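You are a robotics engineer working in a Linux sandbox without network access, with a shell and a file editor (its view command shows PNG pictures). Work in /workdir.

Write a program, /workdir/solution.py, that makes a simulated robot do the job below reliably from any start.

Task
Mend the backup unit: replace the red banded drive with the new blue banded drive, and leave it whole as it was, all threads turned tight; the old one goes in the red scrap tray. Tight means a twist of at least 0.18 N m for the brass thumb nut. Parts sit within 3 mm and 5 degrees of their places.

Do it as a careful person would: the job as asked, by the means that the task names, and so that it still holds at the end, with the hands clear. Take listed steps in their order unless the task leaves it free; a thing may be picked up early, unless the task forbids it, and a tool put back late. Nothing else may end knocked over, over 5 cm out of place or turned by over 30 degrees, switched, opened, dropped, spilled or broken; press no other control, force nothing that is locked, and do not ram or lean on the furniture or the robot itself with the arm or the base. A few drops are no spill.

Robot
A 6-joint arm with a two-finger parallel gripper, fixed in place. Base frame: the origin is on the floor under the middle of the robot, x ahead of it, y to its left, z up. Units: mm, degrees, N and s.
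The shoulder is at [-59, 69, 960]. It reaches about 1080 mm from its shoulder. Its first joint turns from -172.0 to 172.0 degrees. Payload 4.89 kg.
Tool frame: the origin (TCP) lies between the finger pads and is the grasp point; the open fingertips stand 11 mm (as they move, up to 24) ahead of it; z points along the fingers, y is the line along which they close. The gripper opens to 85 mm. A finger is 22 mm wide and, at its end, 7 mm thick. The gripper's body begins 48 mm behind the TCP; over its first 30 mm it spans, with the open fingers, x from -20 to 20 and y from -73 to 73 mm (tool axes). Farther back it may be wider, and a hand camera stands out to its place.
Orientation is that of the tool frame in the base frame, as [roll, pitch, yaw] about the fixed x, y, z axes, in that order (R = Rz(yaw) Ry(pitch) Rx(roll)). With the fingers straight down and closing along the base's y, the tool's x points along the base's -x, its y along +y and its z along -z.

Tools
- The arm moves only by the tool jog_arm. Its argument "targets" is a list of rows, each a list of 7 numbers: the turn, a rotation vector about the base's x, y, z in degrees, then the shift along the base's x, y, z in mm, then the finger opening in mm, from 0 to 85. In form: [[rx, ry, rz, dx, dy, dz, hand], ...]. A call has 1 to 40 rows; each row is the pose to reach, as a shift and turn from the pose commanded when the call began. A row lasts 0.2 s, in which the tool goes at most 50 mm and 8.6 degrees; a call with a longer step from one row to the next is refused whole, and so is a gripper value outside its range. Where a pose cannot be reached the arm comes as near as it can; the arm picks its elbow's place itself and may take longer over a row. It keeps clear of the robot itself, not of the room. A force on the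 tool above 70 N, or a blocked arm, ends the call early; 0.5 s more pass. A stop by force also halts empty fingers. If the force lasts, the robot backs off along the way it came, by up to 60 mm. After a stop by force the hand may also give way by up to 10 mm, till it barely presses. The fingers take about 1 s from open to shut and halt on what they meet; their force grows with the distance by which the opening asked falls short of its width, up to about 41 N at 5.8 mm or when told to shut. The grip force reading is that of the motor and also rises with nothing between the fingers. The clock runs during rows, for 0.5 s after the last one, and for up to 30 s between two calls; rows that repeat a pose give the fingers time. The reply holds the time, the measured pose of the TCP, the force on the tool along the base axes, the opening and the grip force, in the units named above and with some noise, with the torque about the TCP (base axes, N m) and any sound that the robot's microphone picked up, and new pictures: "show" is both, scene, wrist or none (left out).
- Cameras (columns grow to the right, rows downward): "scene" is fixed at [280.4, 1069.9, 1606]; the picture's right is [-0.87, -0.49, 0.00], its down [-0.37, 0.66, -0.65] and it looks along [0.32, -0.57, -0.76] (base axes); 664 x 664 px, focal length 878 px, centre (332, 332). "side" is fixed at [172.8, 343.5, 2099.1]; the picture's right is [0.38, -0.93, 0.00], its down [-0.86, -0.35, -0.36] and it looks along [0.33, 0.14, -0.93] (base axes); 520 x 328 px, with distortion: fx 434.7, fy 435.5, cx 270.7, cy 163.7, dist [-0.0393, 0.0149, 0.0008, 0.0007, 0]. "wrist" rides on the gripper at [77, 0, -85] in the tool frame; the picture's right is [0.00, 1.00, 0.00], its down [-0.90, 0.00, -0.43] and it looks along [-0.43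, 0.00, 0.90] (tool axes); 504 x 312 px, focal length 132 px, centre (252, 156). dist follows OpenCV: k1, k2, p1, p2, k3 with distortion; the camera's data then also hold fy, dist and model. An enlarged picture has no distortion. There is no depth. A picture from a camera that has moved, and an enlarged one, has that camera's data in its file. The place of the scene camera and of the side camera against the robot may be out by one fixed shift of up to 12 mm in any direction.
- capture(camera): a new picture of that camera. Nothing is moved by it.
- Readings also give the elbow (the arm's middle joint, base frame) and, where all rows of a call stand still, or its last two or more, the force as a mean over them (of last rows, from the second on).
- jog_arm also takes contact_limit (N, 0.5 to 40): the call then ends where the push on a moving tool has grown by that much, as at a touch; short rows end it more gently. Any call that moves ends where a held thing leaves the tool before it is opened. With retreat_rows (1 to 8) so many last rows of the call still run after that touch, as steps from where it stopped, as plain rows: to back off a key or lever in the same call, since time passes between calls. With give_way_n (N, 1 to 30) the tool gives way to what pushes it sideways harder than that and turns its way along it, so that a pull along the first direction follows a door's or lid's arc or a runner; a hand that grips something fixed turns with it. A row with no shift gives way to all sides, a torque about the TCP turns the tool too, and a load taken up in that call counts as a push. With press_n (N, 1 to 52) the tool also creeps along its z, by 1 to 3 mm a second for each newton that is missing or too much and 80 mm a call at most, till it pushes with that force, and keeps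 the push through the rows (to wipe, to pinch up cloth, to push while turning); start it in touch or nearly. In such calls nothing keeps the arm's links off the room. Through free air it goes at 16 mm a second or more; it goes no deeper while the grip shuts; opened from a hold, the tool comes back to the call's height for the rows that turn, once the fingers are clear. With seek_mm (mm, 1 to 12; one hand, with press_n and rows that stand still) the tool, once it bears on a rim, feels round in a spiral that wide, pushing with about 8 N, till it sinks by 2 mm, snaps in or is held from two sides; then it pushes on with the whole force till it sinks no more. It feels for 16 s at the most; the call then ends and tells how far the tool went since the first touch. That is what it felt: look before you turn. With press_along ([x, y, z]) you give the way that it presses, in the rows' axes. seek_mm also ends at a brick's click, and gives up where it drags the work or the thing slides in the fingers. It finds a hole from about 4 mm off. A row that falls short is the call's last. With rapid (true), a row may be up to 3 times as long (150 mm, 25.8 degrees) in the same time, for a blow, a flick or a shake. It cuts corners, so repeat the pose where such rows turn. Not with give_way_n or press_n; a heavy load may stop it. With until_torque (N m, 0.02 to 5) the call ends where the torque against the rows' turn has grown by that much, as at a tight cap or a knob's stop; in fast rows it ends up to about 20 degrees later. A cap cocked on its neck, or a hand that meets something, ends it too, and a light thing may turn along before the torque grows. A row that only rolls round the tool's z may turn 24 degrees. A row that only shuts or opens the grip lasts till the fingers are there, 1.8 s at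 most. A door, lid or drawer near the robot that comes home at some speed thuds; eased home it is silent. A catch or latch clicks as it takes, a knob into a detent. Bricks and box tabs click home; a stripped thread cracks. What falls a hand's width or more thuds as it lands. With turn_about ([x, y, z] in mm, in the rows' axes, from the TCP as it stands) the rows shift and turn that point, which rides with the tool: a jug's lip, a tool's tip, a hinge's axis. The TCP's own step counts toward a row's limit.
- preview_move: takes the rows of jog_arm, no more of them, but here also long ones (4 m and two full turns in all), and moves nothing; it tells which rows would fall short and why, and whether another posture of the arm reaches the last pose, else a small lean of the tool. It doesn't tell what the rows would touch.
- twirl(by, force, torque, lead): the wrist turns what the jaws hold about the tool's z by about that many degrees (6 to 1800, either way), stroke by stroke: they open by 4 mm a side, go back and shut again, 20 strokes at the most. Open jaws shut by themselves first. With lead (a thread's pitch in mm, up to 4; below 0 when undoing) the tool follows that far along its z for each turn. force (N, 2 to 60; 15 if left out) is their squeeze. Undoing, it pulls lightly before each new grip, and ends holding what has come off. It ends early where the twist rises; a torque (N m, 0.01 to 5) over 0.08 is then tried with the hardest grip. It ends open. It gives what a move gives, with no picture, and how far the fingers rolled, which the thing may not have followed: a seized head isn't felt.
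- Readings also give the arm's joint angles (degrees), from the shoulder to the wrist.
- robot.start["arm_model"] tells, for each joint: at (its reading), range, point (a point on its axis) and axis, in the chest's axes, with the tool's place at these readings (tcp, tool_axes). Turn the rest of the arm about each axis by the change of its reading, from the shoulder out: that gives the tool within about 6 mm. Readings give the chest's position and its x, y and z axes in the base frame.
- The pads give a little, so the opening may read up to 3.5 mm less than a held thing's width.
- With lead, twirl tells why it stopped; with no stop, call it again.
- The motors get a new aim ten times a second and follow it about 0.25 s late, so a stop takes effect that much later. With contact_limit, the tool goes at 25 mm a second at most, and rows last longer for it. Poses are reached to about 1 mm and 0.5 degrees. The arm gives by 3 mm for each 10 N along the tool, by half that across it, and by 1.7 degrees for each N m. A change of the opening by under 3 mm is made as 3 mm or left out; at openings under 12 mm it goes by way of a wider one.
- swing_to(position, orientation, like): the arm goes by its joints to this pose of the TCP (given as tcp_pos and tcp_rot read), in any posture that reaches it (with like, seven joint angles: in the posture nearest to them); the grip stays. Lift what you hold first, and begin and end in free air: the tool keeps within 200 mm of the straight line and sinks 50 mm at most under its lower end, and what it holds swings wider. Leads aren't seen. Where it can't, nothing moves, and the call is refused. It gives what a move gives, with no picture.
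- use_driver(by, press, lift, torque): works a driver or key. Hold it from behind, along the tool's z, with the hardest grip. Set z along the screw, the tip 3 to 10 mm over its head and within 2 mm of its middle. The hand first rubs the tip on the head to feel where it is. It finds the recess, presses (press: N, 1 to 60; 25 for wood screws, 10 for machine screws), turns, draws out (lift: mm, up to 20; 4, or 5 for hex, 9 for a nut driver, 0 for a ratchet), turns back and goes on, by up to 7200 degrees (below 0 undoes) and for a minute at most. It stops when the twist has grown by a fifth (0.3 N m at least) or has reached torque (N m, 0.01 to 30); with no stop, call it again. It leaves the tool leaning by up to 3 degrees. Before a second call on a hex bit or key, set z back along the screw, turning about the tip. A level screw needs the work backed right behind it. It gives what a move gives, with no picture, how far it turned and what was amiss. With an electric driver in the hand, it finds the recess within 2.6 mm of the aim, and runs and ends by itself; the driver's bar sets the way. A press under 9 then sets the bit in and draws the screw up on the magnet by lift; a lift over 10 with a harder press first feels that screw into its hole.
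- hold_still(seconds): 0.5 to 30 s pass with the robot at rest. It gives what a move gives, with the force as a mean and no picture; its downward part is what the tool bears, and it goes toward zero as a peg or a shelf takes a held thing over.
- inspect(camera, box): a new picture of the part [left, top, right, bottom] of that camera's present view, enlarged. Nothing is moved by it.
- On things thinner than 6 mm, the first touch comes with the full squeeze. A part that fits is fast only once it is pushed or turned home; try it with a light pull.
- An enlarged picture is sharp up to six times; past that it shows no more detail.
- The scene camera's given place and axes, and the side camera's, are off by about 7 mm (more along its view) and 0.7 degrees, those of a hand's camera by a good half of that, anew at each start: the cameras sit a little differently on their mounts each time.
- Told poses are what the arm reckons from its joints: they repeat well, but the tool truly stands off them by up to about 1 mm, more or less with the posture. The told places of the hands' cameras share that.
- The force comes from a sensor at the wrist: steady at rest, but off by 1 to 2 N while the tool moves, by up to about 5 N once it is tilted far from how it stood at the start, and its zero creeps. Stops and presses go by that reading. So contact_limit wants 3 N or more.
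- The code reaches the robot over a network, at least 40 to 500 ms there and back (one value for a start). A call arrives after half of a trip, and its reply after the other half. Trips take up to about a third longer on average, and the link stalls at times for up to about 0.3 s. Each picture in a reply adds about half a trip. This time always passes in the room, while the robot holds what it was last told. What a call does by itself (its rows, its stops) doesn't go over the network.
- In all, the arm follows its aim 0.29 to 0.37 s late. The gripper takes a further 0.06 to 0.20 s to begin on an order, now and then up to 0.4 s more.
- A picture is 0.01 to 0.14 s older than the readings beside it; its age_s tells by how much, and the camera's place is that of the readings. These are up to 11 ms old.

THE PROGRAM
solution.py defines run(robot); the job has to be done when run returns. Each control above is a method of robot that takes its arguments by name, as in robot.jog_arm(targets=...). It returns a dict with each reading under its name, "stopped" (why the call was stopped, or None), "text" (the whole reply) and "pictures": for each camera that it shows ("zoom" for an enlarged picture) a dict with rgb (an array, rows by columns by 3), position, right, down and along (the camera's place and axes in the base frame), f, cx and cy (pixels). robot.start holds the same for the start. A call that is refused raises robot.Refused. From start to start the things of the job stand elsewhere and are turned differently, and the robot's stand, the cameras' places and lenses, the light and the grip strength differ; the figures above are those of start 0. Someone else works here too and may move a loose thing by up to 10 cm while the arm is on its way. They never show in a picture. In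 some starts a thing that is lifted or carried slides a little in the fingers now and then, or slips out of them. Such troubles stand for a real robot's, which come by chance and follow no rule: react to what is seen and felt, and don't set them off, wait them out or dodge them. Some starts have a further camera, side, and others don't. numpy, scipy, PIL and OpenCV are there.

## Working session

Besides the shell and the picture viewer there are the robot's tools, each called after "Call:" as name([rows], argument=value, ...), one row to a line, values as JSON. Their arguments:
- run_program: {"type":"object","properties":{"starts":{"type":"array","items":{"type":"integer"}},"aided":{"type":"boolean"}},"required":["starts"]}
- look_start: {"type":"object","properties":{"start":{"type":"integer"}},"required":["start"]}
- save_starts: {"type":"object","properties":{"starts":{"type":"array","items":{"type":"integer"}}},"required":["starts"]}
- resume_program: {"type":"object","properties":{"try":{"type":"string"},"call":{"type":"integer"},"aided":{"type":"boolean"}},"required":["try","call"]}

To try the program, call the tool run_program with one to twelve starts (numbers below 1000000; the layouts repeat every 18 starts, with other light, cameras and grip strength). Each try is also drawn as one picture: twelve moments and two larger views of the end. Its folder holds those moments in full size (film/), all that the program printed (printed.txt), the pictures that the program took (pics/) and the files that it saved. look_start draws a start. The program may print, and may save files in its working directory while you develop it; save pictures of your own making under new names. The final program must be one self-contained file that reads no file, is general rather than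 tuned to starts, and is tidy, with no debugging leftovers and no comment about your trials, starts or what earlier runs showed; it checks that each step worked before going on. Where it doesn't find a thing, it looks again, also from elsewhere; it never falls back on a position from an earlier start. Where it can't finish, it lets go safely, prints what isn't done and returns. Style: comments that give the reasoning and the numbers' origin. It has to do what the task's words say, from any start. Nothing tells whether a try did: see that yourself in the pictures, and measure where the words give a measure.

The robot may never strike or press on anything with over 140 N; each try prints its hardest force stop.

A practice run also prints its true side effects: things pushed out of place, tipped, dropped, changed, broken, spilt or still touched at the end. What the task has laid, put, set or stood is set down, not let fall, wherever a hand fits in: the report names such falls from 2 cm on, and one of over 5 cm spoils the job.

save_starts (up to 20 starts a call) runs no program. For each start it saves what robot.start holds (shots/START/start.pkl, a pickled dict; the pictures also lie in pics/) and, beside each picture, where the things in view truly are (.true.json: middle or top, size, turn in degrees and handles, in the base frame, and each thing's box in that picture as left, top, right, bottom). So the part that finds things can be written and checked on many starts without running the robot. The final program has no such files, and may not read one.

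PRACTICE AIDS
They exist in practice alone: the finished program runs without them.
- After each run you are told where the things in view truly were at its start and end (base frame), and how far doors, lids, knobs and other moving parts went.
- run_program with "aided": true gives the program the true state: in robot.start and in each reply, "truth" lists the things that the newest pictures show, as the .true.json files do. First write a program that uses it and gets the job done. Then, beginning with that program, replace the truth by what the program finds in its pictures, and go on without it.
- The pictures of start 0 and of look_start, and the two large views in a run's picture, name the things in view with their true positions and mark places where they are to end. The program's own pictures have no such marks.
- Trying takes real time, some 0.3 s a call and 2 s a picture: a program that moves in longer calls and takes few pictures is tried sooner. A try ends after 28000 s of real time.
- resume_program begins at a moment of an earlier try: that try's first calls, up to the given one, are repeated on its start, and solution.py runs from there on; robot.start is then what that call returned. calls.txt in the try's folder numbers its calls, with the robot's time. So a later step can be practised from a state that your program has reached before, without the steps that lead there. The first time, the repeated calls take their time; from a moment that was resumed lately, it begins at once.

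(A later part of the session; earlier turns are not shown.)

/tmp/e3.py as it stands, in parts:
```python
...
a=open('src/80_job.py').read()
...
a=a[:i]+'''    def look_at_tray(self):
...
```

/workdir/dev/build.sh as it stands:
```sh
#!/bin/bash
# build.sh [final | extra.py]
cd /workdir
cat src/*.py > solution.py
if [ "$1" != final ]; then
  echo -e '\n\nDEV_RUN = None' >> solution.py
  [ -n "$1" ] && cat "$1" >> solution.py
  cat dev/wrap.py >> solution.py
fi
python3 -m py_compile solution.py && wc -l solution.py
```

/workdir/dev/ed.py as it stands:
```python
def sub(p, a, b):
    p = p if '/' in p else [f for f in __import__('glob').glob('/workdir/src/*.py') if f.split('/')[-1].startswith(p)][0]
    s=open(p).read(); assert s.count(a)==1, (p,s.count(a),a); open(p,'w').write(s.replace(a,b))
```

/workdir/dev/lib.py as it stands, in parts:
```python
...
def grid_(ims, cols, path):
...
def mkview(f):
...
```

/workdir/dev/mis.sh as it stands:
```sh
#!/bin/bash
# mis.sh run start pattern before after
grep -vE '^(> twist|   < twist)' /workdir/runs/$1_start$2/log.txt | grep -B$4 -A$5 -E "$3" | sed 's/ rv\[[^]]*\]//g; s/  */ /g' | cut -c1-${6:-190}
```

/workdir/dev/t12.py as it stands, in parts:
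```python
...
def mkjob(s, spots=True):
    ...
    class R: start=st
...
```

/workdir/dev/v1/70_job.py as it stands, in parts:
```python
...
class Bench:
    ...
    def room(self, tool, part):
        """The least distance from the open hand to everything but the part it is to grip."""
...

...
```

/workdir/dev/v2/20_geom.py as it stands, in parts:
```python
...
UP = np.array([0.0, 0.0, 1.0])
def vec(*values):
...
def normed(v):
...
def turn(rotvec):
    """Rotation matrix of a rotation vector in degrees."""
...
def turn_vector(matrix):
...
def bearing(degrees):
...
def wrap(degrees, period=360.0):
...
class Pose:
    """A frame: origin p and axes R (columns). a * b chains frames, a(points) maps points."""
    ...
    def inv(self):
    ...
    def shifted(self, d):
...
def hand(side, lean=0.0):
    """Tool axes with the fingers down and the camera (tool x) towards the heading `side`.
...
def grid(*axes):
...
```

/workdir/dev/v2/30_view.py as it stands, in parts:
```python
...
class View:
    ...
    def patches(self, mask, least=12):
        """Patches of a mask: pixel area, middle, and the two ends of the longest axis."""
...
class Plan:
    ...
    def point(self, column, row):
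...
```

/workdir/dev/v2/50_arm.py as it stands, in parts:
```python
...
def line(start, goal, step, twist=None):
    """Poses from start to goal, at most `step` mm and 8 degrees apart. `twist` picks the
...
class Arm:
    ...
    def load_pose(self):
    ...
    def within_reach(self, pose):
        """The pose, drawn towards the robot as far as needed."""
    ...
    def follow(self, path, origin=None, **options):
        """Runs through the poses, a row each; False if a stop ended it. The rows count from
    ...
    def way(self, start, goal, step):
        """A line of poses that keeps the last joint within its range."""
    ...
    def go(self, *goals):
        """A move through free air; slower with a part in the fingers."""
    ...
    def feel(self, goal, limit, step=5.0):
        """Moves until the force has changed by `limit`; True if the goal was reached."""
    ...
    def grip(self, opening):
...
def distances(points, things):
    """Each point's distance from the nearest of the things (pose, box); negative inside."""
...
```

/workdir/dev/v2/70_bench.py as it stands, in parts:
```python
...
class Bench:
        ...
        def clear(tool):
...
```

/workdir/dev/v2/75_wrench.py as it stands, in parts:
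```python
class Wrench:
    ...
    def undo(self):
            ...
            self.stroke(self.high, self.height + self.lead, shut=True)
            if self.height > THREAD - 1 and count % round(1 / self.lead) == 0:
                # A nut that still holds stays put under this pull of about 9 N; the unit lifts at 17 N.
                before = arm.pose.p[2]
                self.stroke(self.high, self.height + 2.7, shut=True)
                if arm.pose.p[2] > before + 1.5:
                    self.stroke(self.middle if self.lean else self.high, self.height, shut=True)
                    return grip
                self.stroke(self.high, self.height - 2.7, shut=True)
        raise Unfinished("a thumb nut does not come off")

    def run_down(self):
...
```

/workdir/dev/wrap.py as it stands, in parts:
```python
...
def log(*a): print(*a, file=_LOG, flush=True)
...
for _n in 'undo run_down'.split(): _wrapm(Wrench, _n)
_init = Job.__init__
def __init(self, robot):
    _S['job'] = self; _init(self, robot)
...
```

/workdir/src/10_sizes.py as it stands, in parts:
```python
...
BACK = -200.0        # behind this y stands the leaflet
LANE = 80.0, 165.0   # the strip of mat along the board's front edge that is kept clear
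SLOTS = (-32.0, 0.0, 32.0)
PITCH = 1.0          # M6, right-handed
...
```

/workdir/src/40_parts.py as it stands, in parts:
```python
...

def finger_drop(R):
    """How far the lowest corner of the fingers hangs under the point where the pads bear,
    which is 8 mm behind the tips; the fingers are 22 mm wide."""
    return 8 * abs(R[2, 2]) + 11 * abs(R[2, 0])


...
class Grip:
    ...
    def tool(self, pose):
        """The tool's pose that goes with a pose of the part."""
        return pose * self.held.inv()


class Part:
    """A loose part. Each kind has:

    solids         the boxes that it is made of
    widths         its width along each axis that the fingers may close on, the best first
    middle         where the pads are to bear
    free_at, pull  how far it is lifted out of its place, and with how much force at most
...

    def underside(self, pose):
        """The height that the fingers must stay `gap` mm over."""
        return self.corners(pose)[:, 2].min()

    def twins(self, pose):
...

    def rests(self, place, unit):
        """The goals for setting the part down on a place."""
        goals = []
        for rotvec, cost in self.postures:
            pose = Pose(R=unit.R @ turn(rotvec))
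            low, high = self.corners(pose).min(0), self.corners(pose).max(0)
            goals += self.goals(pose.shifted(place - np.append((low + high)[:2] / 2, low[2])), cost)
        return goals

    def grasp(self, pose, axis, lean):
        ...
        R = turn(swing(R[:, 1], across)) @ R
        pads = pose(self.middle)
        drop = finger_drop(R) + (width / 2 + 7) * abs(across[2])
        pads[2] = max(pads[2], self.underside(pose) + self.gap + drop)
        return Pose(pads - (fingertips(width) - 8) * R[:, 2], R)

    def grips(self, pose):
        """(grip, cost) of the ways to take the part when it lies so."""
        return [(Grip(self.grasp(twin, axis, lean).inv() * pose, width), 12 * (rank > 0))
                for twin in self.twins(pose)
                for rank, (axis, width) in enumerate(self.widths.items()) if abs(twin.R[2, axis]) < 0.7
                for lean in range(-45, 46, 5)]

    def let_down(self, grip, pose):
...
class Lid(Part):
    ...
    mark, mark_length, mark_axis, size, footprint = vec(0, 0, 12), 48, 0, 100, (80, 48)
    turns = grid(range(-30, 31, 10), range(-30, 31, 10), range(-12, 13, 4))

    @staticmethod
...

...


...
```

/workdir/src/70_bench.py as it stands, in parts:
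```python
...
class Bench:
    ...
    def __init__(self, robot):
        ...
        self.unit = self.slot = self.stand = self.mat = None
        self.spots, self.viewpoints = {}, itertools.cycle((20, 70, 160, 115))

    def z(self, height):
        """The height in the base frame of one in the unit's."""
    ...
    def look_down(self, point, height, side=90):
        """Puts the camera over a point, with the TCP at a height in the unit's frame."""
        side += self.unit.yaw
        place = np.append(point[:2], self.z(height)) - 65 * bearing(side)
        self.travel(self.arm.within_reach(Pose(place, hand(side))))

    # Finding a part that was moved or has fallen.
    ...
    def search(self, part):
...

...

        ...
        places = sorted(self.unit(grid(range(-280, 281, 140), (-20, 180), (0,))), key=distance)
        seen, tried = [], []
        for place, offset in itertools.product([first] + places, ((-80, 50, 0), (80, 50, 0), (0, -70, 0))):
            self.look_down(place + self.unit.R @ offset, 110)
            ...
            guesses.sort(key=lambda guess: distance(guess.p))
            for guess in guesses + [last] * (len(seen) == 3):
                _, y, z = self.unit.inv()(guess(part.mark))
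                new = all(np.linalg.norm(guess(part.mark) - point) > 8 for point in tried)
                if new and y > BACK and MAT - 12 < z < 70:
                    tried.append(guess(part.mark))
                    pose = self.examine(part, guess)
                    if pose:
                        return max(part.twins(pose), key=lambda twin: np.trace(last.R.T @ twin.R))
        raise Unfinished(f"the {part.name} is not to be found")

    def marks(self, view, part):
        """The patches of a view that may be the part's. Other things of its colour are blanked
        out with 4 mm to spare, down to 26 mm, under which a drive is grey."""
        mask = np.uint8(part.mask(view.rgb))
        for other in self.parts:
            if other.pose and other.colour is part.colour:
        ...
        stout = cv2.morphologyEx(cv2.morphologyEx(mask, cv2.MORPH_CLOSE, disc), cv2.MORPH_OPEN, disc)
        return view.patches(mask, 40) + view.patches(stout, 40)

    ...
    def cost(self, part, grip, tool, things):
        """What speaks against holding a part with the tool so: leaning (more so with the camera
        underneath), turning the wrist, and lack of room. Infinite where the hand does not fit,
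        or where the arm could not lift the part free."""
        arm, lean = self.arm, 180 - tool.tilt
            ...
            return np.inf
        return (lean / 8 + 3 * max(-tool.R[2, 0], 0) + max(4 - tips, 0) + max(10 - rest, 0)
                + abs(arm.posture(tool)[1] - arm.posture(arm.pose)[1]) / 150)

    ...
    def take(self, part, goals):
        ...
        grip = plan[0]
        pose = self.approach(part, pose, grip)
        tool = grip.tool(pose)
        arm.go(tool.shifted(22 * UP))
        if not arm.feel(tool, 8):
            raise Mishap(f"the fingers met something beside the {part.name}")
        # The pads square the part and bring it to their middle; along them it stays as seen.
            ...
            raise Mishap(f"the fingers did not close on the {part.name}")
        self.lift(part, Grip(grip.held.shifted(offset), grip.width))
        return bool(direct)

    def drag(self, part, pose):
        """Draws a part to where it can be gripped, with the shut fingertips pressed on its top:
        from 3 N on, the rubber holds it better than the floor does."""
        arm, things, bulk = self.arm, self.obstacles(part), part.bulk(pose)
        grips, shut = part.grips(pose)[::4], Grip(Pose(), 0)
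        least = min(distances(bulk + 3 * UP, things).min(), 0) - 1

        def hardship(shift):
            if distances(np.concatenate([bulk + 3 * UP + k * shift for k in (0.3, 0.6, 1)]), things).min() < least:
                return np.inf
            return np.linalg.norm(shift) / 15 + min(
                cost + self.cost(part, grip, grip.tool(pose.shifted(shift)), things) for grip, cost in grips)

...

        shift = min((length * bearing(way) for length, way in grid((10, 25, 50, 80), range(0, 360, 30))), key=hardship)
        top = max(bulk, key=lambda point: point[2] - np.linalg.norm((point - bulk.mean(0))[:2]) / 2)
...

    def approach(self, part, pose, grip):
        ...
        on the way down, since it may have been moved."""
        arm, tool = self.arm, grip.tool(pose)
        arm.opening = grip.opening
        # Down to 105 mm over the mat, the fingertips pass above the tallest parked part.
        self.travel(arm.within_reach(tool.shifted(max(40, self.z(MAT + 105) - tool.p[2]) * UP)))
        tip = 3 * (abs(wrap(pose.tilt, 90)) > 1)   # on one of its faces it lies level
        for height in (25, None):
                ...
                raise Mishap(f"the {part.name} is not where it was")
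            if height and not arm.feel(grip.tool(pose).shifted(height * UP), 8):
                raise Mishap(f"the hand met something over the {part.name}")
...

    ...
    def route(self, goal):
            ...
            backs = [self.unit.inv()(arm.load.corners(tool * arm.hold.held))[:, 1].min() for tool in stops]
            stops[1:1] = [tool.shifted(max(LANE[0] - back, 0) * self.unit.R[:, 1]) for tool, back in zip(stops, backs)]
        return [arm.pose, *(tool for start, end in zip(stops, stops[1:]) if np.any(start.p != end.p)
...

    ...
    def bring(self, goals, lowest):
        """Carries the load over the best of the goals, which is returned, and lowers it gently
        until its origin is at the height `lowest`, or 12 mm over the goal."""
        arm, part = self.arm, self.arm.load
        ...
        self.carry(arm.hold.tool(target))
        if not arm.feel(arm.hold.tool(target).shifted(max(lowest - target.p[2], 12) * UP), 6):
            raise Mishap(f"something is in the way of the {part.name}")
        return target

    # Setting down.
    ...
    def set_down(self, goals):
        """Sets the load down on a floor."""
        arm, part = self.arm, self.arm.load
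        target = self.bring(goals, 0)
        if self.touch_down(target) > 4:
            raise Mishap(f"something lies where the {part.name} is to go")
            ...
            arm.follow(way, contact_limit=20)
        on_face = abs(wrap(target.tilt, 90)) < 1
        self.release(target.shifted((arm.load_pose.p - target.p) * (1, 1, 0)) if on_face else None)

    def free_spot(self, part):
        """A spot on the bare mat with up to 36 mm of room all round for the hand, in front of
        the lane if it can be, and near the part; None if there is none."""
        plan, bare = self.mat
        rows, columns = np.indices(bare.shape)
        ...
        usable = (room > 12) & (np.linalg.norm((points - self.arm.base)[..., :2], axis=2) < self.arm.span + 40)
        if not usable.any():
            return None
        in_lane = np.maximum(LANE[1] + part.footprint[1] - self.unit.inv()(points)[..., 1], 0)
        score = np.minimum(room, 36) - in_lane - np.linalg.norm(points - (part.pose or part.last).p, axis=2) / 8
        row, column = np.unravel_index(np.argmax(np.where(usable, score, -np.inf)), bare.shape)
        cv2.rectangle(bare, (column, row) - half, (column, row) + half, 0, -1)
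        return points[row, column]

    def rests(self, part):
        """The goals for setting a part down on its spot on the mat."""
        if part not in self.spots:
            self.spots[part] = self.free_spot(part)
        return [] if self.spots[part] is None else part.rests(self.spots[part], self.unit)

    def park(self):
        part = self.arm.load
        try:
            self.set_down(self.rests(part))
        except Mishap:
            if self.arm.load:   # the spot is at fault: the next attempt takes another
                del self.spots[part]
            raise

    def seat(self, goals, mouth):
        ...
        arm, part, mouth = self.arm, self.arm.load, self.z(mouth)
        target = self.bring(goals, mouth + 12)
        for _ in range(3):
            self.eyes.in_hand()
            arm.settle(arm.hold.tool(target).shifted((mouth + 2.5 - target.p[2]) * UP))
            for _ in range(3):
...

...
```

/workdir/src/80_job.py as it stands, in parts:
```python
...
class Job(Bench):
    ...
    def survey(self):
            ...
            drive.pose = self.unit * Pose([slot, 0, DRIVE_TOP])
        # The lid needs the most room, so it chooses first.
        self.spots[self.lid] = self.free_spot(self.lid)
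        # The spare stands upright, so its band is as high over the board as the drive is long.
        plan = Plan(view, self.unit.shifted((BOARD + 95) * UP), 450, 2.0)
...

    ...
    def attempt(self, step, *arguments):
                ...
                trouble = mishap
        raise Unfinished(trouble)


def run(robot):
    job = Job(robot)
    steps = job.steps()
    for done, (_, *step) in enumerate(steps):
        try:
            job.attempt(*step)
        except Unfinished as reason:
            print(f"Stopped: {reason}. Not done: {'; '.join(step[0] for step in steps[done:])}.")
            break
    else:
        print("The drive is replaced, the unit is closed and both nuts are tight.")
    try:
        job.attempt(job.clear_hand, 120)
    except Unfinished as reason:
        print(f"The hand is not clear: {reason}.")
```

```bash
cd /workdir && cat dev/t12.py; cat dev/t10.py | head -30; dev/mis.sh 020 34 "^> drag" 4 7 | head -60
```

```text
exec(open('/workdir/dev/lib.py').read())
import time
def mkjob(s, spots=True):
    st=pickle.load(open(f'shots/{s}/start.pkl','rb'))
    T=json.load(open(f'shots/{s}/pics/000_scene.true.json')); T=T if isinstance(T,list) else T['things']
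    c=np.array([t['centre'] for t in T if 'lid' in t['name']][0]); c[2]=893
    class R: start=st
    j=Job(R); j.set_unit(level(c,90)); j.tray.pose=level(j.unit([-205,0,BOARD+26]),90); j.stand=level(j.unit([170,0,BOARD+100]),90)
    for d,x in zip(j.fitted,SLOTS): d.pose=j.unit*Pose([x,0,DRIVE_TOP])
    if spots:
        for p,xy in zip((j.nuts[0],j.nuts[1],j.lid,j.bar,j.old,j.new),((132,180),(-132,180),(0,214),(-190,240),(-260,220),(-260,220))): j.spots[p]=j.unit([*xy,MAT])
    return j
def plan(j,part,pose,goals):
    t0=time.time(); things=j.obstacles(part)
    grips=[(g,c+j.cost(part,g,g.tool(pose),things)) for g,c in part.grips(pose)]
    d=j.choose(part,pose,grips,goals); p=d or j.choose(part,pose,grips,j.rests(part))
    if not p: return None,'NONE'
    g,goal=p; a,b=g.tool(pose),g.tool(goal)
    ln=lambda t:'%d@%d'%(round((180-t.tilt)*np.sign(t.R[2,0]+1e-6)),round(heading(t.R[:,0])))
    return p,'%s w%d %s>%s z%d t%d%s'%('D' if d else 'R',g.width,ln(a),ln(b),round(goal.p[2]-893),round(goal.tilt),' %.0fs'%(time.time()-t0) if time.time()-t0>2 else '')
exec(open('/workdir/dev/lib.py').read())
def loadfit(f):
    vs,gp,gR,p,R,sh,truth=pickle.load(open(f,'rb'))
    views=[]
    for rgb,vp,vR,f_,c in vs:
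        views.append(View(dict(rgb=rgb,f=f_,cx=c[0]+.5,cy=c[1]+.5),Pose(vp,vR),1.0))
    return views,Pose(gp,gR),Pose(p,R),sh,truth
if __name__=='__main__':
  if len(sys.argv)>1: exec(open('dev/30_view_prev.py').read())
  for n in (22,23,24,25,38,39,40,41,42,43,44,45,46,47):
    views,g,p,sh,truth=loadfit(f'runs/011_start11/f{n:03d}.pkl')
    t=[t for t in truth if 'clamp' in t['name']][0]
    q,s=fit_shape(views,bar_shape,p,(3,3,5,0.5,5,2))
    print(n,'err',q([0,0,-5])-t['centre'],'tilt %.1f true %s share %.2f'%(q.tilt,t['tilt'],s))
 ident34 share 1.00 moved [-2.3 -1.9 -6.7] -> [521.8 655.9 748.8] yaw -98.9 tilt 4.8 (4.6s)
 < examine [521.8 655.9 748.8] yaw -98.9 tilt 4.8 TRUE [523.0, 655.0, 745.0] y-99.0 t0
 < choose None
 < choose None
> drag clamp bar []
 #272 t637.3 [517.6 655.8 933.2] [-179.8, 15.2, 180.0] F [ 1.5 0. -0.3] Mz -0.02 w 0.0 
 #273 t639.3 [517.9 656.1 794.9] [-179.7, 15.1, 180.0] F [ 1.1 -0.7 0.4] Mz 0.06 w 0.0 
 #274 t642.5 [517.7 656.2 774.6] [179.9, 14.8, 179.9] F [1.3 0. 1.1] Mz -0.01 w 0.0 stopped in row 12: the force on the tool 
 #275 t644.9 [492.7 656.2 773.3] [179.9, 14.8, 179.9] F [ 1.6 -0.3 -0.2] Mz 0.01 w 0.0 
 #276 t646.2 [492.9 656.2 798.3] [179.9, 14.8, 179.9] F [ 1.4 -0.2 -0.5] Mz 0.00 w 0.0 
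!! Mishap the open hand could not get at the clamp bar
> clear_hand []
--
 ident35 share 1.00 moved [-0.2 -0.5 -5.7] -> [512.7 655.7 748.7] yaw -96.3 tilt 0.0 (4.7s)
 < examine [512.7 655.7 748.7] yaw -96.3 tilt 0.0 TRUE [513.0, 655.0, 745.0] y-96.0 t0
 < choose None
 < choose None
> drag clamp bar []
 #290 t671.1 [512. 656.2 931.7] [-179.9, 0.3, 150.1] F [ 1.1 -1. 0. ] Mz 0.02 w 0.0 
 #291 t673.0 [513.4 656.2 792.4] [179.7, -0.2, 150.1] F [ 1. -0.3 -0.2] Mz 0.03 w 0.0 
 #292 t676.0 [513. 655.6 773. ] [-179.9, 0.1, 150.1] F [ 1. -0.7 1. ] Mz 0.04 w 0.0 stopped in row 11: the force on the tool 
 #293 t680.6 [512.7 576.2 773.1] [180.0, 0.0, 150.1] F [1.3 1.1 4.7] Mz -0.03 w 0.0 
 #294 t682.0 [513.2 575.5 796.3] [-179.9, 0.1, 150.1] F [ 0.8 -1.1 -0.1] Mz 0.01 w 0.0 
!! Mishap the open hand could not get at the clamp bar
> clear_hand []
--
 ident51 share 0.78 moved [ -8.3 0.4 -11.5] -> [439.7 722.7 745.8] yaw -111.5 tilt 90.0 (8.3s)
 < examine [439.7 722.7 745.8] yaw -111.5 tilt 90.0 TRUE [489.0, 713.0, 745.0] y-43.0 t90
 < choose None
 < choose None
> drag blue banded drive []
 #401 t889.6 [488.8 712.9 931.8] [180.0, -0.2, -149.8] F [ 1.1 -0.4 0.2] Mz 0.02 w 0.0 
 #402 t891.6 [489.1 712.9 794.8] [180.0, -0.2, -149.9] F [ 1.2 -0.8 1.2] Mz 0.03 w 0.0 
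 #403 t894.8 [488.9 712.8 772.2] [-179.7, 0.1, -149.9] F [ 1. -0.6 1.1] Mz 0.04 w 0.0 stopped in row 12: the force on the tool 
 #404 t897.2 [512.8 713.3 772.2] [-179.8, -0.1, -149.9] F [-3.8 -1.4 6.6] Mz 0.02 w 0.0 
 #405 t898.5 [513.9 713.5 795.4] [-179.7, 0.2, -149.9] F [ 0.7 -0.8 0.2] Mz 0.02 w 0.0 
!! Mishap the open hand could not get at the blue banded drive
> clear_hand []
--
 ident52 share 0.91 moved [ -7.9 -0.3 -10.7] -> [440.2 723. 745.9] yaw 137.3 tilt 87.3 (7.9s)
 < examine [440.2 723. 745.9] yaw 137.3 tilt 87.3 TRUE [489.0, 713.0, 745.0] y-11.0 t90
 < choose None
 < choose None
> drag blue banded drive []
!! Mishap the open hand could not get at the blue banded drive
> clear_hand []
 #419 t926.1 [529.3 677.3 937.6] [-180.0, 0.0, 179.6] F [ 0.7 -0.1 0.2] Mz 0.02 w 0.0 
> fit_new_drive []
> take blue banded drive []
> search blue banded drive []
 #420 t927.9 [ 454.9 643.1 1002.4] [-180.0, 0.1, 179.6] F [ 0.9 -0.7 0.4] Mz 0.02 w 0.0 
--
 ident53 share 0.79 moved [-6.6 0. -9.2] -> [440.1 723.1 745.9] yaw 131.2 tilt 90.0 (8.3s)
 < examine [440.1 723.1 745.9] yaw 131.2 tilt 90.0 TRUE [489.0, 713.0, 745.0] y-11.0 t90
 < choose None
 < choose None
> drag blue banded drive []
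 #435 t956.8 [489.3 713.4 931.5] [179.9, 0.4, -149.8] F [ 1.5 -0.5 0.5] Mz 0.01 w 0.0 
 #436 t958.8 [489.5 713.8 794. ] [-179.9, -0.1, -149.9] F [ 1.3 -0.9 0.3] Mz 0.03 w 0.0 
 #437 t962.0 [489.2 713.6 772.4] [-179.9, -0.1, -150.4] F [ 1.1 -0.8 1.4] Mz 0.03 w 0.0 stopped in row 12: the force on the tool 
```

```bash
cd /workdir && cat dev/ex6.py; grep -E "< choose w|^DROP|^> (remove|refit|scrap|fit_new)" runs/020_start34/log.txt | cut -c1-120 | head -50; python3 - <<'E'
exec(open('/workdir/dev/lib.py').read())
import cv2
ims=[cv2.imread(f'runs/020_start34/f051_{i}.jpg') for i in (0,1)]+[cv2.imread(f'runs/020_start34/f052_{i}.jpg') for i in (0,1)]
grid_(ims,2,'dev/a.png')
E
```

```text
def ex6(robot):
    r = robot._r; arm = Arm(robot)
    def show(tag, key):
        rep = r.capture(camera='scene')
        T = [t for t in rep['truth'] if 'centre' in t and key in t['name'] and 'goal' not in t['name']]
        log(tag, [(t['name'][:9], t['centre'], t['yaw'], t['tilt']) for t in T])
        return T
    key, near, top, lean = EX
    arm.opening = 0
    arm.go(arm.pose.shifted((980 - arm.pose.p[2]) * UP))
    for press in (3, 6, 12):
        T = show('before', key); c = min((vec(*t['centre']) for t in T), key=lambda c: np.linalg.norm(c[:2] - near))
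        R = hand(180, lean); tool = Pose(c + (top + finger_drop(R)) * UP - (fingertips(0) - 8) * R[:, 2], R)
        arm.travel(tool.shifted(20 * UP), 960 if press == 3 else 0)
        arm.feel(tool.shifted(-15 * UP), 3, step=2)
        s = arm.pose
        arm.follow([s.shifted(-(press - 3) / 3.3 * UP)] * 3); arm.rest()
        s = s.shifted(-(press - 3) / 3.3 * UP)
        arm.follow(line(s, s.shifted(vec(-25, 0, 0)), 5), origin=s); arm.rest(); log('F', arm.force)
        arm.go(arm.pose.shifted(25 * UP))
    show('after', key)
DEV_RUN = ex6
> remove_nut thumb nut [62.0]
> remove_nut thumb nut [62.0]
   < choose w26 goal [379.1 787.4 759.5] yaw 89.8 tilt 0.0 tool -19@-116
DROP thumb nut at [ 68.6 109.5 -52.1] low -72
> remove_nut thumb nut [62.0]
   < choose w26 goal [379.1 787.4 759.5] yaw 89.8 tilt 0.0 tool -15@180
   < choose w26 goal [379.1 787.4 759.5] yaw 89.8 tilt 0.0 tool -15@180
> remove_nut thumb nut [-62.0]
   < choose w26 goal [434.  523.1 759.5] yaw -30.2 tilt 0.0 tool -1@23
DROP thumb nut at [-91.7 133.2 -86.4] low -107
> remove_nut thumb nut [-62.0]
   < choose w26 goal [424.  523.2 752.5] yaw -90.2 tilt 90.0 tool 0@180
   < choose w26 goal [424.  523.2 752.5] yaw -90.2 tilt 90.0 tool -2@180
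> remove lid []
   < choose w14 goal [398.5 655.3 787.5] yaw 89.8 tilt 0.0 tool 0@-90
   < choose w14 goal [398.5 655.3 787.5] yaw 89.8 tilt 0.0 tool 0@-90
> remove clamp bar []
   < choose w18 goal [369.7 467.4 749.5] yaw 89.8 tilt 0.0 tool 0@-90
   < choose w18 goal [369.7 467.4 749.5] yaw 89.8 tilt 0.0 tool 0@-90
DROP clamp bar at [  0.4  74.3 -10.3] low -20
> remove clamp bar []
> remove clamp bar []
> remove clamp bar []
   < choose w18 goal [369.7 467.4 749.5] yaw 89.8 tilt 0.0 tool 25@90
   < choose w18 goal [369.7 467.4 749.5] yaw 89.8 tilt 0.0 tool 25@90
> scrap_old_drive  []
   < choose w70 goal [614.1 432.4 827.7] yaw 89.8 tilt 45.0 tool -40@-90
   < choose w70 goal [614.2 453.9 842.6] yaw 89.8 tilt 30.0 tool -25@-90
> fit_new_drive  []
   < choose w70 goal [614.5 654.4 864.5] yaw 89.8 tilt 0.0 tool 31@90
   < choose w70 goal [614.5 654.4 864.5] yaw 89.8 tilt 0.0 tool 31@90
DROP blue banded drive at [-0.  57.5 47. ] low -53
> fit_new_drive  []
> fit_new_drive  []
> fit_new_drive  []
> fit_new_drive  []
> fit_new_drive  []
> fit_new_drive  []
> fit_new_drive  []
> fit_new_drive  []
> fit_new_drive  []
```

View /workdir/dev/a.png

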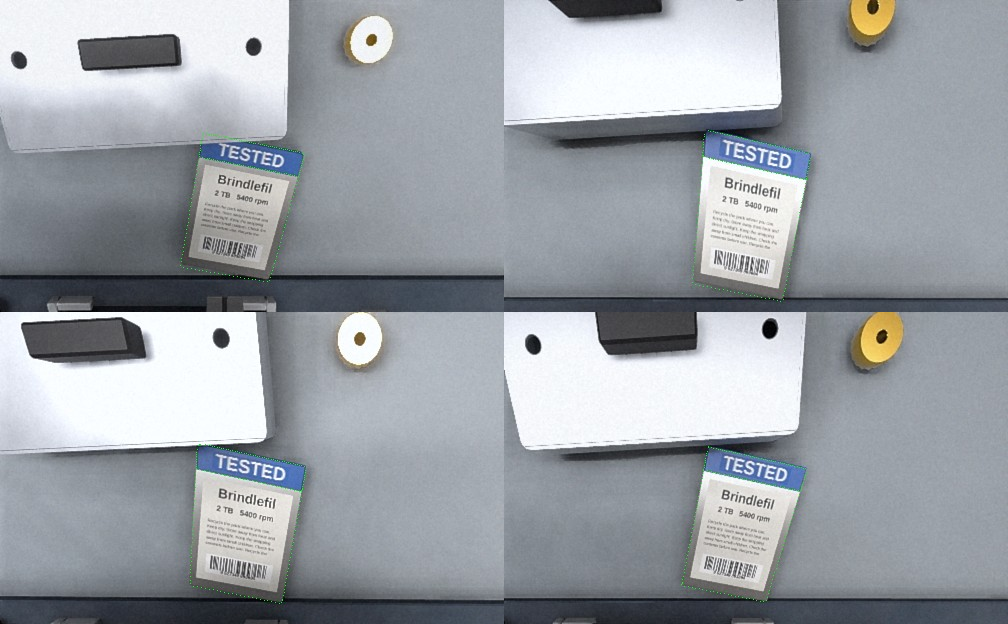

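```bash
cd /workdir && rm -rf dev/v3 && cp -r src dev/v3 && cat > /tmp/e1.py <<'E'
exec(open('/workdir/dev/ed.py').read())
# ---- sizes
sub('10', "LANE = 80.0, 165.0   # the strip of mat along the board's front edge that is kept clear\n",
 "LANE = 80.0          # from this y on, the mat along the board's front edge is kept clear\n")
# ---- parts
sub('40', '''def finger_drop(R):
    """How far the lowest corner of the fingers hangs under the point where the pads bear,
    which is 8 mm behind the tips; the fingers are 22 mm wide."""
    return 8 * abs(R[2, 2]) + 11 * abs(R[2, 0])
''', '''def finger_drop(R, up=UP):
    """How far the lowest corner of the fingers hangs under the point where the pads bear,
    which is 8 mm behind the tips; the fingers are 22 mm wide."""
    return 8 * abs(up @ R[:, 2]) + 11 * abs(up @ R[:, 0])
''')
sub('40', '''        return pose * self.held.inv()

''', '''        return pose * self.held.inv()

    def hover(self, pose, height):
        """Where the open fingers start down round the part: straight over it, or square to
        their closing line where that slopes."""
        tool = self.tool(pose)
        return tool.shifted(height * normed(UP - tool.R[2, 1] * tool.R[:, 1]))

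''')
sub('40', '''    def underside(self, pose):
        """The height that the fingers must stay `gap` mm over."""
        return self.corners(pose)[:, 2].min()
''', '''    def floor(self, pose):
        """A point and the normal of the plane that the fingers must stay `gap` mm over."""
        return self.corners(pose).min(0), UP
''')
sub('40', '''    def underside(self, pose):
        return pose.p[2]
''', '''    def floor(self, pose):
        return pose.p, pose.R[:, 2]
''')
sub('40', '''    def rests(self, place, unit):
        """The goals for setting the part down on a place."""
        goals = []
        for rotvec, cost in self.postures:
            pose = Pose(R=unit.R @ turn(rotvec))
            low, high = self.corners(pose).min(0), self.corners(pose).max(0)
            goals += self.goals(pose.shifted(place - np.append((low + high)[:2] / 2, low[2])), cost)
        return goals
''', '''    def standing(self, place, R):
        """The pose with these axes in which the part stands centred on a place."""
        points = self.corners(Pose(R=R))
        low, high = points.min(0), points.max(0)
        return Pose(place - np.append((low + high)[:2] / 2, low[2]), R)

    def rests(self, place, unit):
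        """The goals for setting the part down on a place."""
        return [goal for rotvec, cost in self.postures
                for goal in self.goals(self.standing(place, unit.R @ turn(rotvec)), cost)]
''')
sub('40', '''        pads = pose(self.middle)
        drop = finger_drop(R) + (width / 2 + 7) * abs(across[2])
        pads[2] = max(pads[2], self.underside(pose) + self.gap + drop)
''', '''        pads, (floor, up) = pose(self.middle), self.floor(pose)
        drop = finger_drop(R, up) + (width / 2 + 7) * abs(across @ up)
        pads += max(self.gap + drop - (pads - floor) @ up, 0) * up
''')
sub('40', '''        return [(Grip(self.grasp(twin, axis, lean).inv() * pose, width), 12 * (rank > 0))
                for twin in self.twins(pose)
                for rank, (axis, width) in enumerate(self.widths.items()) if abs(twin.R[2, axis]) < 0.7
                for lean in range(-45, 46, 5)]
''', '''        up = self.floor(pose)[1]
        tools = [(self.grasp(twin, axis, lean), width, rank) for twin in self.twins(pose)
                 for rank, (axis, width) in enumerate(self.widths.items()) if abs(twin.R[2, axis]) < 0.7
                 for lean in range(-45, 46, 5)]
        return [(Grip(tool.inv() * pose, width), 12 * rank) for tool, width, rank in tools
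                if tool.R[:, 2] @ up < -0.64]   # within 50 degrees of square to the floor
''')
sub('40', '''    turns = grid(range(-30, 31, 10), range(-30, 31, 10), range(-12, 13, 4))
''', '''    turns = grid((-90, *range(-40, 41, 10), 90), range(-30, 31, 10), range(-12, 13, 4))
''')
# ---- bench
sub('70', '''        self.spots, self.viewpoints = {}, itertools.cycle((20, 70, 160, 115))
''', '''        self.spots, self.viewpoints = {}, itertools.cycle((20, 70, 160, 115))
        self.tried = []   # tool poses in which the last part was reached for in vain
''')
sub('70', '''        """Puts the camera over a point, with the TCP at a height in the unit's frame."""
        side += self.unit.yaw
        place = np.append(point[:2], self.z(height)) - 65 * bearing(side)
        self.travel(self.arm.within_reach(Pose(place, hand(side))))
''', '''        """Puts the camera over a point, with the TCP at a height in the unit's frame. The hand
        stays over the board and the mat in front of it, where nothing tall stands."""
        place = self.unit.inv()(point) - 65 * bearing(side)
        place = np.clip(place, (-300, BACK + 60, height), (300, 300, height))
        self.travel(self.arm.within_reach(self.unit * Pose(place, hand(side))))
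''')
sub('70', '''        seen, tried = [], []
''', '''        seen, done = [], [other.pose(part.mark) for other in self.parts if other.pose and type(other) is type(part)]

        def is_new(guess):
            x, y, z = self.unit.inv()(guess(part.mark))
            on_bench = abs(x) < 380 and BACK + 20 < y < 340 and MAT - 12 < z < 70
            return on_bench and all(np.linalg.norm(guess(part.mark) - point) > 8 for point in done)

''')
sub('70', '''            for guess in guesses + [last] * (len(seen) == 3):
                _, y, z = self.unit.inv()(guess(part.mark))
                new = all(np.linalg.norm(guess(part.mark) - point) > 8 for point in tried)
                if new and y > BACK and MAT - 12 < z < 70:
                    tried.append(guess(part.mark))
                    pose = self.examine(part, guess)
                    if pose:
                        return max(part.twins(pose), key=lambda twin: np.trace(last.R.T @ twin.R))
''', '''            for guess in itertools.islice(filter(is_new, [last] * (len(seen) == 4) + guesses), 2):
                done.append(guess(part.mark))
                pose = self.examine(part, guess)
                if pose:
                    return max(part.twins(pose), key=lambda twin: np.trace(last.R.T @ twin.R))
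''')
sub('70', '''        """The patches of a view that may be the part's. Other things of its colour are blanked
        out with 4 mm to spare, down to 26 mm, under which a drive is grey."""
        mask = np.uint8(part.mask(view.rgb))
''', '''        """The patches of a view that may be the part's: as they are, and with the other things of
        its colour blanked out with 4 mm to spare, down to 26 mm, under which a drive is grey."""
        mask = np.uint8(part.mask(view.rgb))
        whole = view.patches(mask, 40)
''')
sub('70', "return view.patches(mask, 40) + view.patches(stout, 40)", "return whole + view.patches(mask, 40) + view.patches(stout, 40)")
sub('70', '''underneath), turning the wrist, and lack of room. Infinite where the hand does not fit,
        or where the arm could not lift the part free."""''', '''underneath), turning the wrist, lack of room, and having tried much the same before.
        Infinite where the hand does not fit, or where the arm could not lift the part free."""''')
sub('70', '''        return (lean / 8 + 3 * max(-tool.R[2, 0], 0) + max(4 - tips, 0) + max(10 - rest, 0)
''', '''        alike = sum(np.linalg.norm(tool.p - other.p) < 25 and np.linalg.norm(turn_vector(tool.R @ other.R.T)) < 22
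                    for other in self.tried)
        return (lean / 8 + 3 * max(-tool.R[2, 0], 0) + max(4 - tips, 0) + max(10 - rest, 0) + 6 * alike
''')
sub('70', '''        tool = grip.tool(pose)
        arm.go(tool.shifted(22 * UP))
''', '''        tool = grip.tool(pose)
        self.tried.append(tool)
        arm.go(grip.hover(pose, 22))
''')
sub('70', '''        self.lift(part, Grip(grip.held.shifted(offset), grip.width))
''', '''        self.lift(part, Grip(grip.held.shifted(offset), grip.width))
        self.tried.clear()
''')
sub('70', '''        from 3 N on, the rubber holds it better than the floor does."""''', '''        under 10 N the rubber holds it much better than the floor does."""''')
sub('70', '''        least = min(distances(bulk + 3 * UP, things).min(), 0) - 1

        def hardship(shift):
            if distances(np.concatenate([bulk + 3 * UP + k * shift for k in (0.3, 0.6, 1)]), things).min() < least:
                return np.inf
            return np.linalg.norm(shift) / 15 + min(
''', '''        # No point of it may be drawn into something, or deeper than it seems to be already.
        least = np.minimum(distances(bulk + 3 * UP, things), 0) - 1.5

        def hardship(shift):
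            if any(np.any(distances(bulk + 3 * UP + k * shift, things) < least) for k in (0.25, 0.5, 0.75, 1)):
                return np.inf
            return np.linalg.norm(shift) / 20 + min(
''')
sub('70', "grid((10, 25, 50, 80), range(0, 360, 30))), key=hardship)", "grid((20, 40, 70, 110), range(0, 360, 30))), key=hardship)")
sub('70', '''        arm.opening = 0
        self.travel(tool.shifted(20 * UP))
        if not arm.feel(tool.shifted(-10 * UP), 4, step=2.5):
            # The arm gives 1.5 mm under 5 N.
            start = arm.pose.shifted(-1.5 * UP)
            arm.follow([start, *line(start, start.shifted(shift), 5)], contact_limit=15)
''', '''        arm.opening = 0
        self.tried.append(tool)
        self.travel(tool.shifted(20 * UP))
        if not arm.feel(tool.shifted(-10 * UP), 4, step=2.5):
            start = arm.pose
            arm.follow([start] * 4 + line(start, start.shifted(shift), 5), press_n=10, press_along=[0, 0, -1])
''')
sub('70', '''        arm, tool = self.arm, grip.tool(pose)
        arm.opening = grip.opening
        # Down to 105 mm over the mat, the fingertips pass above the tallest parked part.
        self.travel(arm.within_reach(tool.shifted(max(40, self.z(MAT + 105) - tool.p[2]) * UP)))
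''', '''        arm, tool = self.arm, grip.hover(pose, 40)
        arm.opening = grip.opening
        # Down to 105 mm over the mat, the fingertips pass above the tallest parked part.
        self.travel(arm.within_reach(tool.shifted(max(self.z(MAT + 105) - tool.p[2], 0) * UP)))
''')
sub('70', "if height and not arm.feel(grip.tool(pose).shifted(height * UP), 8):", "if height and not arm.feel(grip.hover(pose, height), 8):")
sub('70', "[tool.shifted(max(LANE[0] - back, 0) * self.unit.R[:, 1]) for tool, back in zip(stops, backs)]", "[tool.shifted((LANE - back) * self.unit.R[:, 1]) for tool, back in zip(stops, backs)]")
sub('70', '''        """Carries the load over the best of the goals, which is returned, and lowers it gently
        until its origin is at the height `lowest`, or 12 mm over the goal."""''', '''        """Carries the load over the best of the goals, which is returned, and lowers it gently
        until its origin is at the height `lowest` or 12 mm over the goal, or until it bears."""''')
sub('70', '''        if not arm.feel(arm.hold.tool(target).shifted(max(lowest - target.p[2], 12) * UP), 6):
            raise Mishap(f"something is in the way of the {part.name}")
        return target
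''', '''        arm.feel(arm.hold.tool(target).shifted(max(lowest - target.p[2], 12) * UP), 6)
        return target
''')
sub('70', '''        """Sets the load down on a floor."""
        arm, part = self.arm, self.arm.load
        target = self.bring(goals, 0)
''', '''        """Sets the load down on a floor; a little short of it where the hand would not fit."""
        arm, part = self.arm, self.arm.load
        raised = [(goal.shifted(short * UP), cost + 8 + 2 * short) for goal, cost in goals for short in (5, 12)]
        target = self.bring(goals + raised, 0)
''')
sub('70', "        on_face = abs(wrap(target.tilt, 90)) < 1\n", "        on_face = abs(wrap(target.tilt, 90)) < 1 and target in dict(goals)\n")
sub('70', '''    def free_spot(self, part):
        """A spot on the bare mat with up to 36 mm of room all round for the hand, in front of
        the lane if it can be, and near the part; None if there is none."""
''', '''    def claim_spot(self, part, wish):
        """Gives the part a spot on the bare mat near a wish, with 12 mm of room all round, or
        with 36 mm for the hand where that can be had."""
''')
sub('70', '''        if not usable.any():
            return None
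        in_lane = np.maximum(LANE[1] + part.footprint[1] - self.unit.inv()(points)[..., 1], 0)
        score = np.minimum(room, 36) - in_lane - np.linalg.norm(points - (part.pose or part.last).p, axis=2) / 8
        row, column = np.unravel_index(np.argmax(np.where(usable, score, -np.inf)), bare.shape)
        cv2.rectangle(bare, (column, row) - half, (column, row) + half, 0, -1)
        return points[row, column]

    def rests(self, part):
        """The goals for setting a part down on its spot on the mat."""
        if part not in self.spots:
            self.spots[part] = self.free_spot(part)
        return [] if self.spots[part] is None else part.rests(self.spots[part], self.unit)

    def park(self):
        part = self.arm.load
        try:
            self.set_down(self.rests(part))
        except Mishap:
            if self.arm.load:   # the spot is at fault: the next attempt takes another
                del self.spots[part]
            raise
''', '''        score = 1000 * usable + np.minimum(room, 36) - np.linalg.norm(points - wish, axis=2) / 2
        row, column = np.unravel_index(np.argmax(score), bare.shape)
        cv2.rectangle(bare, (column, row) - half, (column, row) + half, 0, -1)
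        self.spots[part] = points[row, column]

    def rests(self, part):
        """The goals for setting a part down on its spot on the mat."""
        return part.rests(self.spots[part], self.unit)

    def park(self):
        """Sets the load down on its spot; as it hangs, if the hand can turn it no other way."""
        arm, part = self.arm, self.arm.load
        hanging = [(part.standing(self.spots[part], turn(yaw * UP) @ arm.load_pose.R), 80) for yaw in range(0, 360, 90)]
        try:
            self.set_down(self.rests(part) + hanging)
        except Mishap:
            if arm.load:   # the spot is at fault: the next attempt takes another
                self.claim_spot(part, self.spots[part])
            raise
''')
sub('70', '''        target = self.bring(goals, mouth + 12)
''', '''        target = self.bring(goals, mouth + 12)
        if arm.load_pose.p[2] > mouth + 18:
            raise Mishap(f"something is in the way of the {part.name}")
''')
# ---- wrench
sub('75', '''                # A nut that still holds stays put under this pull of about 9 N; the unit lifts at 17 N.
                before = arm.pose.p[2]
                self.stroke(self.high, self.height + 2.7, shut=True)
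                if arm.pose.p[2] > before + 1.5:
                    self.stroke(self.middle if self.lean else self.high, self.height, shut=True)
                    return grip
                self.stroke(self.high, self.height - 2.7, shut=True)
        raise Unfinished("a thumb nut does not come off")
''', '''                if self.comes_up():
                    self.stroke(self.middle if self.lean else self.high, self.height, shut=True)
                    return grip
        raise Unfinished("a thumb nut does not come off")

    def comes_up(self):
        """Tries the nut with a light pull. Each step of 2.7 mm pulls with about 9 N at one that
        still holds, and the unit lifts at 17 N. The last turn of the thread has 2 mm of play."""
        height = self.height
        for pull in (2.7, 5.4):
            before = self.arm.pose.p[2]
            self.stroke(self.high, height + pull, shut=True)
            if self.arm.pose.p[2] < before + 1.5:
                self.stroke(self.high, height, shut=True)
                return False
        return True
''')
sub('75', '''            if self.height > THREAD - 1 and count % round(1 / self.lead) == 0:
                if self.comes_up():
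                    self.stroke(self.middle if self.lean else self.high, self.height, shut=True)
                    return grip
''', '''            if self.height > THREAD - 1 and count % round(1 / self.lead) == 0 and self.comes_up():
                self.stroke(self.middle if self.lean else self.high, self.height, shut=True)
                return grip
''')
# ---- job
sub('80', '''        # The lid needs the most room, so it chooses first.
        self.spots[self.lid] = self.free_spot(self.lid)
''', '''        # The front of the unit is kept open. The lid would be in the hand's way there and
        # goes to the side that is nearer to the robot. The drives share a spot in the lane.
        near = np.sign(self.unit.inv()(arm.base)[0])
        for part, x, y in ((self.lid, 275 * near, 215), (self.nuts[0], 132, 205), (self.nuts[1], -132, 205),
                           (self.bar, 0, 255), (self.old, 0, 150)):
            self.claim_spot(part, self.unit([x, y, MAT]))
        self.spots[self.new] = self.spots[self.old]
''')
sub('80', '''        raise Unfinished(trouble)


def run(robot):
    job = Job(robot)
    steps = job.steps()
    for done, (_, *step) in enumerate(steps):
        try:
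            job.attempt(*step)
        except Unfinished as reason:
            print(f"Stopped: {reason}. Not done: {'; '.join(step[0] for step in steps[done:])}.")
            break
    else:
        print("The drive is replaced, the unit is closed and both nuts are tight.")
    try:
        job.attempt(job.clear_hand, 120)
    except Unfinished as reason:
        print(f"The hand is not clear: {reason}.")
''', '''        raise Unfinished(trouble)

    def withdraw(self):
        """Ends with the hand clear. A part that cannot be parked is lowered where it is."""
        try:
            self.attempt(self.clear_hand, 120)
        except Unfinished:
            if self.arm.load:
                self.arm.feel(self.arm.pose.shifted((self.z(MAT) - self.arm.pose.p[2]) * UP), 5)
                self.release(None)


def run(robot):
    job = Job(robot)
    steps = job.steps()
    for done, (_, *step) in enumerate(steps):
        try:
            job.attempt(*step)
        except Exception as reason:   # whatever it is, the hand has still to let go safely
            print(f"Stopped: {reason}. Not done: {'; '.join(step[0] for step in steps[done:])}.")
            break
    else:
        print("The drive is replaced, the unit is closed and both nuts are tight.")
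    try:
        job.withdraw()
    except (Mishap, robot.Refused) as reason:
        print(f"The hand may not be clear: {reason}.")
''')
E
python3 /tmp/e1.py && cat dev/t18.py && grep -n "free_spot\|underside\|LANE" src/*.py dev/wrap.py
```

```text
exec(open('/workdir/dev/t12.py').read())
ims=[]
for s in range(18):
    runs=sorted(glob.glob(f'runs/0*_start{s}/pics/0[01]?_wrist.png')); runs=[r for r in runs if '000_' not in r and r[5:8] in('013','015','010','009')]
    if not runs: continue
    j=mkjob(s,False); v=mkview(runs[-1]); u=j.unit
    j.mat=bare_mat(v,u); plan_=j.mat[0]; im=plan_.rgb.clip(0,255).astype(np.uint8)[:,:,::-1].copy(); im[j.mat[1]>0]//=np.array([2,1,2],np.uint8)
    j.lid.pose=j.bar.pose=u; j.nuts[0].pose=u*Pose([62,0,0]); j.nuts[1].pose=u*Pose([-62,0,0]); j.old.pose=j.new.pose=u
    out=[]
    for p in (j.lid,*j.nuts,j.bar,j.old,j.new):
        q=j.free_spot(p)
        if q is None: out.append(None); continue
        q=u.inv()(q)[:2]; out.append(q.round()); c=(q/4+plan_.n).astype(int); h=(vec(*p.footprint)/4).astype(int)
        cv2.rectangle(im,c-h,c+h,(0,0,255),1)
    print(s,*out); ims.append(im[60:])
grid_(ims,6,'dev/a.png')
src/10_sizes.py:14:LANE = 80.0          # from this y on, the mat along the board's front edge is kept clear
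src/70_bench.py:253:            stops[1:1] = [tool.shifted((LANE - back) * self.unit.R[:, 1]) for tool, back in zip(stops, backs)]
```

```bash
cd /workdir && cat > /tmp/e2.py <<'E'
exec(open('/workdir/dev/ed.py').read())
sub('70', '''        pose = self.approach(part, pose, grip)
        tool = grip.tool(pose)
        self.tried.append(tool)
''', '''        self.tried.append(grip.tool(pose))
        pose = self.approach(part, pose, grip)
        tool = grip.tool(pose)
''')
sub('/workdir/dev/wrap.py', '''_init = Job.__init__
''', '''_attempt = Job.attempt
def __attempt(self, *a):
    try: return _attempt(self, *a)
    except Unfinished: raise
    except Exception:
        log(traceback.format_exc()); raise
Job.attempt = __attempt
_init = Job.__init__
''')
E
python3 /tmp/e2.py; cat > dev/t18.py <<'E'
exec(open('/workdir/dev/t12.py').read())
ims=[]
for s in range(18):
    runs=sorted(glob.glob(f'runs/0*_start{s}/pics/0[01]?_wrist.png')); runs=[r for r in runs if '000_' not in r and r[5:8] in('013','015','010','009')]
    if not runs: continue
    j=mkjob(s,False); v=mkview(runs[-1]); u=j.unit
    j.mat=bare_mat(v,u); plan_=j.mat[0]; im=plan_.rgb.clip(0,255).astype(np.uint8)[:,:,::-1].copy(); im[j.mat[1]>0]//=np.array([2,1,2],np.uint8)
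    out=[]; near=np.sign(u.inv()(j.arm.base)[0])
    for p,x,y in ((j.lid, 275 * near, 215), (j.nuts[0], 132, 205), (j.nuts[1], -132, 205),(j.bar, 0, 255), (j.old, 0, 150)):
        j.claim_spot(p,u([x,y,MAT])); q=j.spots[p]
        q=u.inv()(q)[:2]; out.append(q.round()); c=(q/4+plan_.n).astype(int); h=(vec(*p.footprint)/4).astype(int)
        cv2.rectangle(im,c-h,c+h,(0,0,255),1)
    print(s,*out); ims.append(im[60:])
grid_(ims,6,'dev/a.png')
E
python3 dev/t18.py
```

```text
0 [-276.  212.] [132. 204.] [-132.  204.] [  0. 244.] [  0. 156.]
1 [-276.  216.] [132. 204.] [-132.  204.] [  0. 252.] [  0. 168.]
2 [-276.  216.] [132. 204.] [-132.  204.] [  0. 256.] [  0. 172.]
3 [-276.  208.] [132. 204.] [-132.  204.] [  0. 244.] [  0. 160.]
4 [-276.  216.] [ 96. 220.] [-132.  204.] [-20. 256.] [  0. 164.]
5 [-276.  216.] [132. 204.] [-132.  204.] [  0. 252.] [  0. 164.]
6 [-276.  208.] [132. 204.] [-132.  204.] [  0. 244.] [  0. 160.]
7 [-276.  212.] [132. 204.] [-132.  204.] [  0. 248.] [  0. 160.]
8 [-276.  212.] [132. 204.] [-132.  204.] [  0. 248.] [  0. 164.]
10 [-276.  212.] [132. 204.] [-132.  204.] [  0. 248.] [  0. 160.]
11 [-276.  208.] [132. 204.] [-132.  204.] [  0. 244.] [  0. 156.]
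12 [-276.  216.] [108. 204.] [-132.  204.] [ -8. 256.] [  0. 172.]
13 [-276.  216.] [132. 204.] [-132.  204.] [  0. 252.] [  0. 164.]
14 [-276.  216.] [132. 204.] [-132.  204.] [  0. 256.] [  0. 168.]
15 [-276.  204.] [120. 208.] [-132.  204.] [ -4. 240.] [  0. 156.]
16 [-276.  212.] [120. 204.] [-132.  204.] [ -4. 248.] [  0. 160.]
17 [-276.  212.] [132. 204.] [-132.  204.] [  0. 248.] [  0. 160.]
```

View /workdir/dev/a.png

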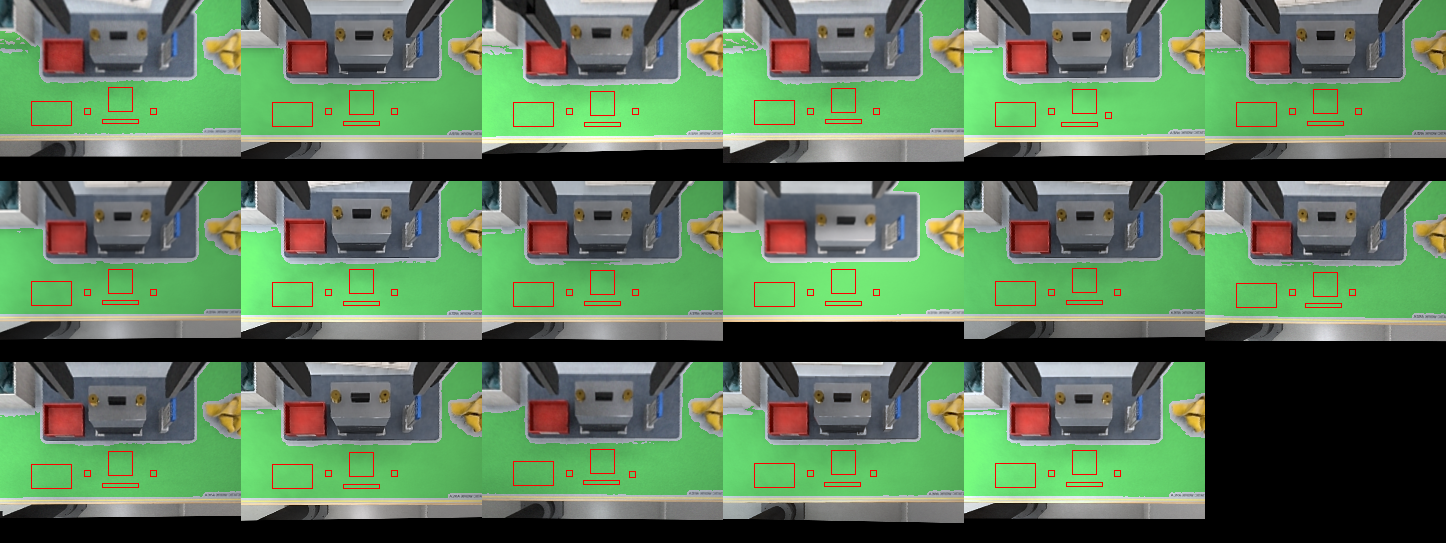

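```bash
cd /workdir && dev/build.sh final
```

```text
1800 solution.py
```

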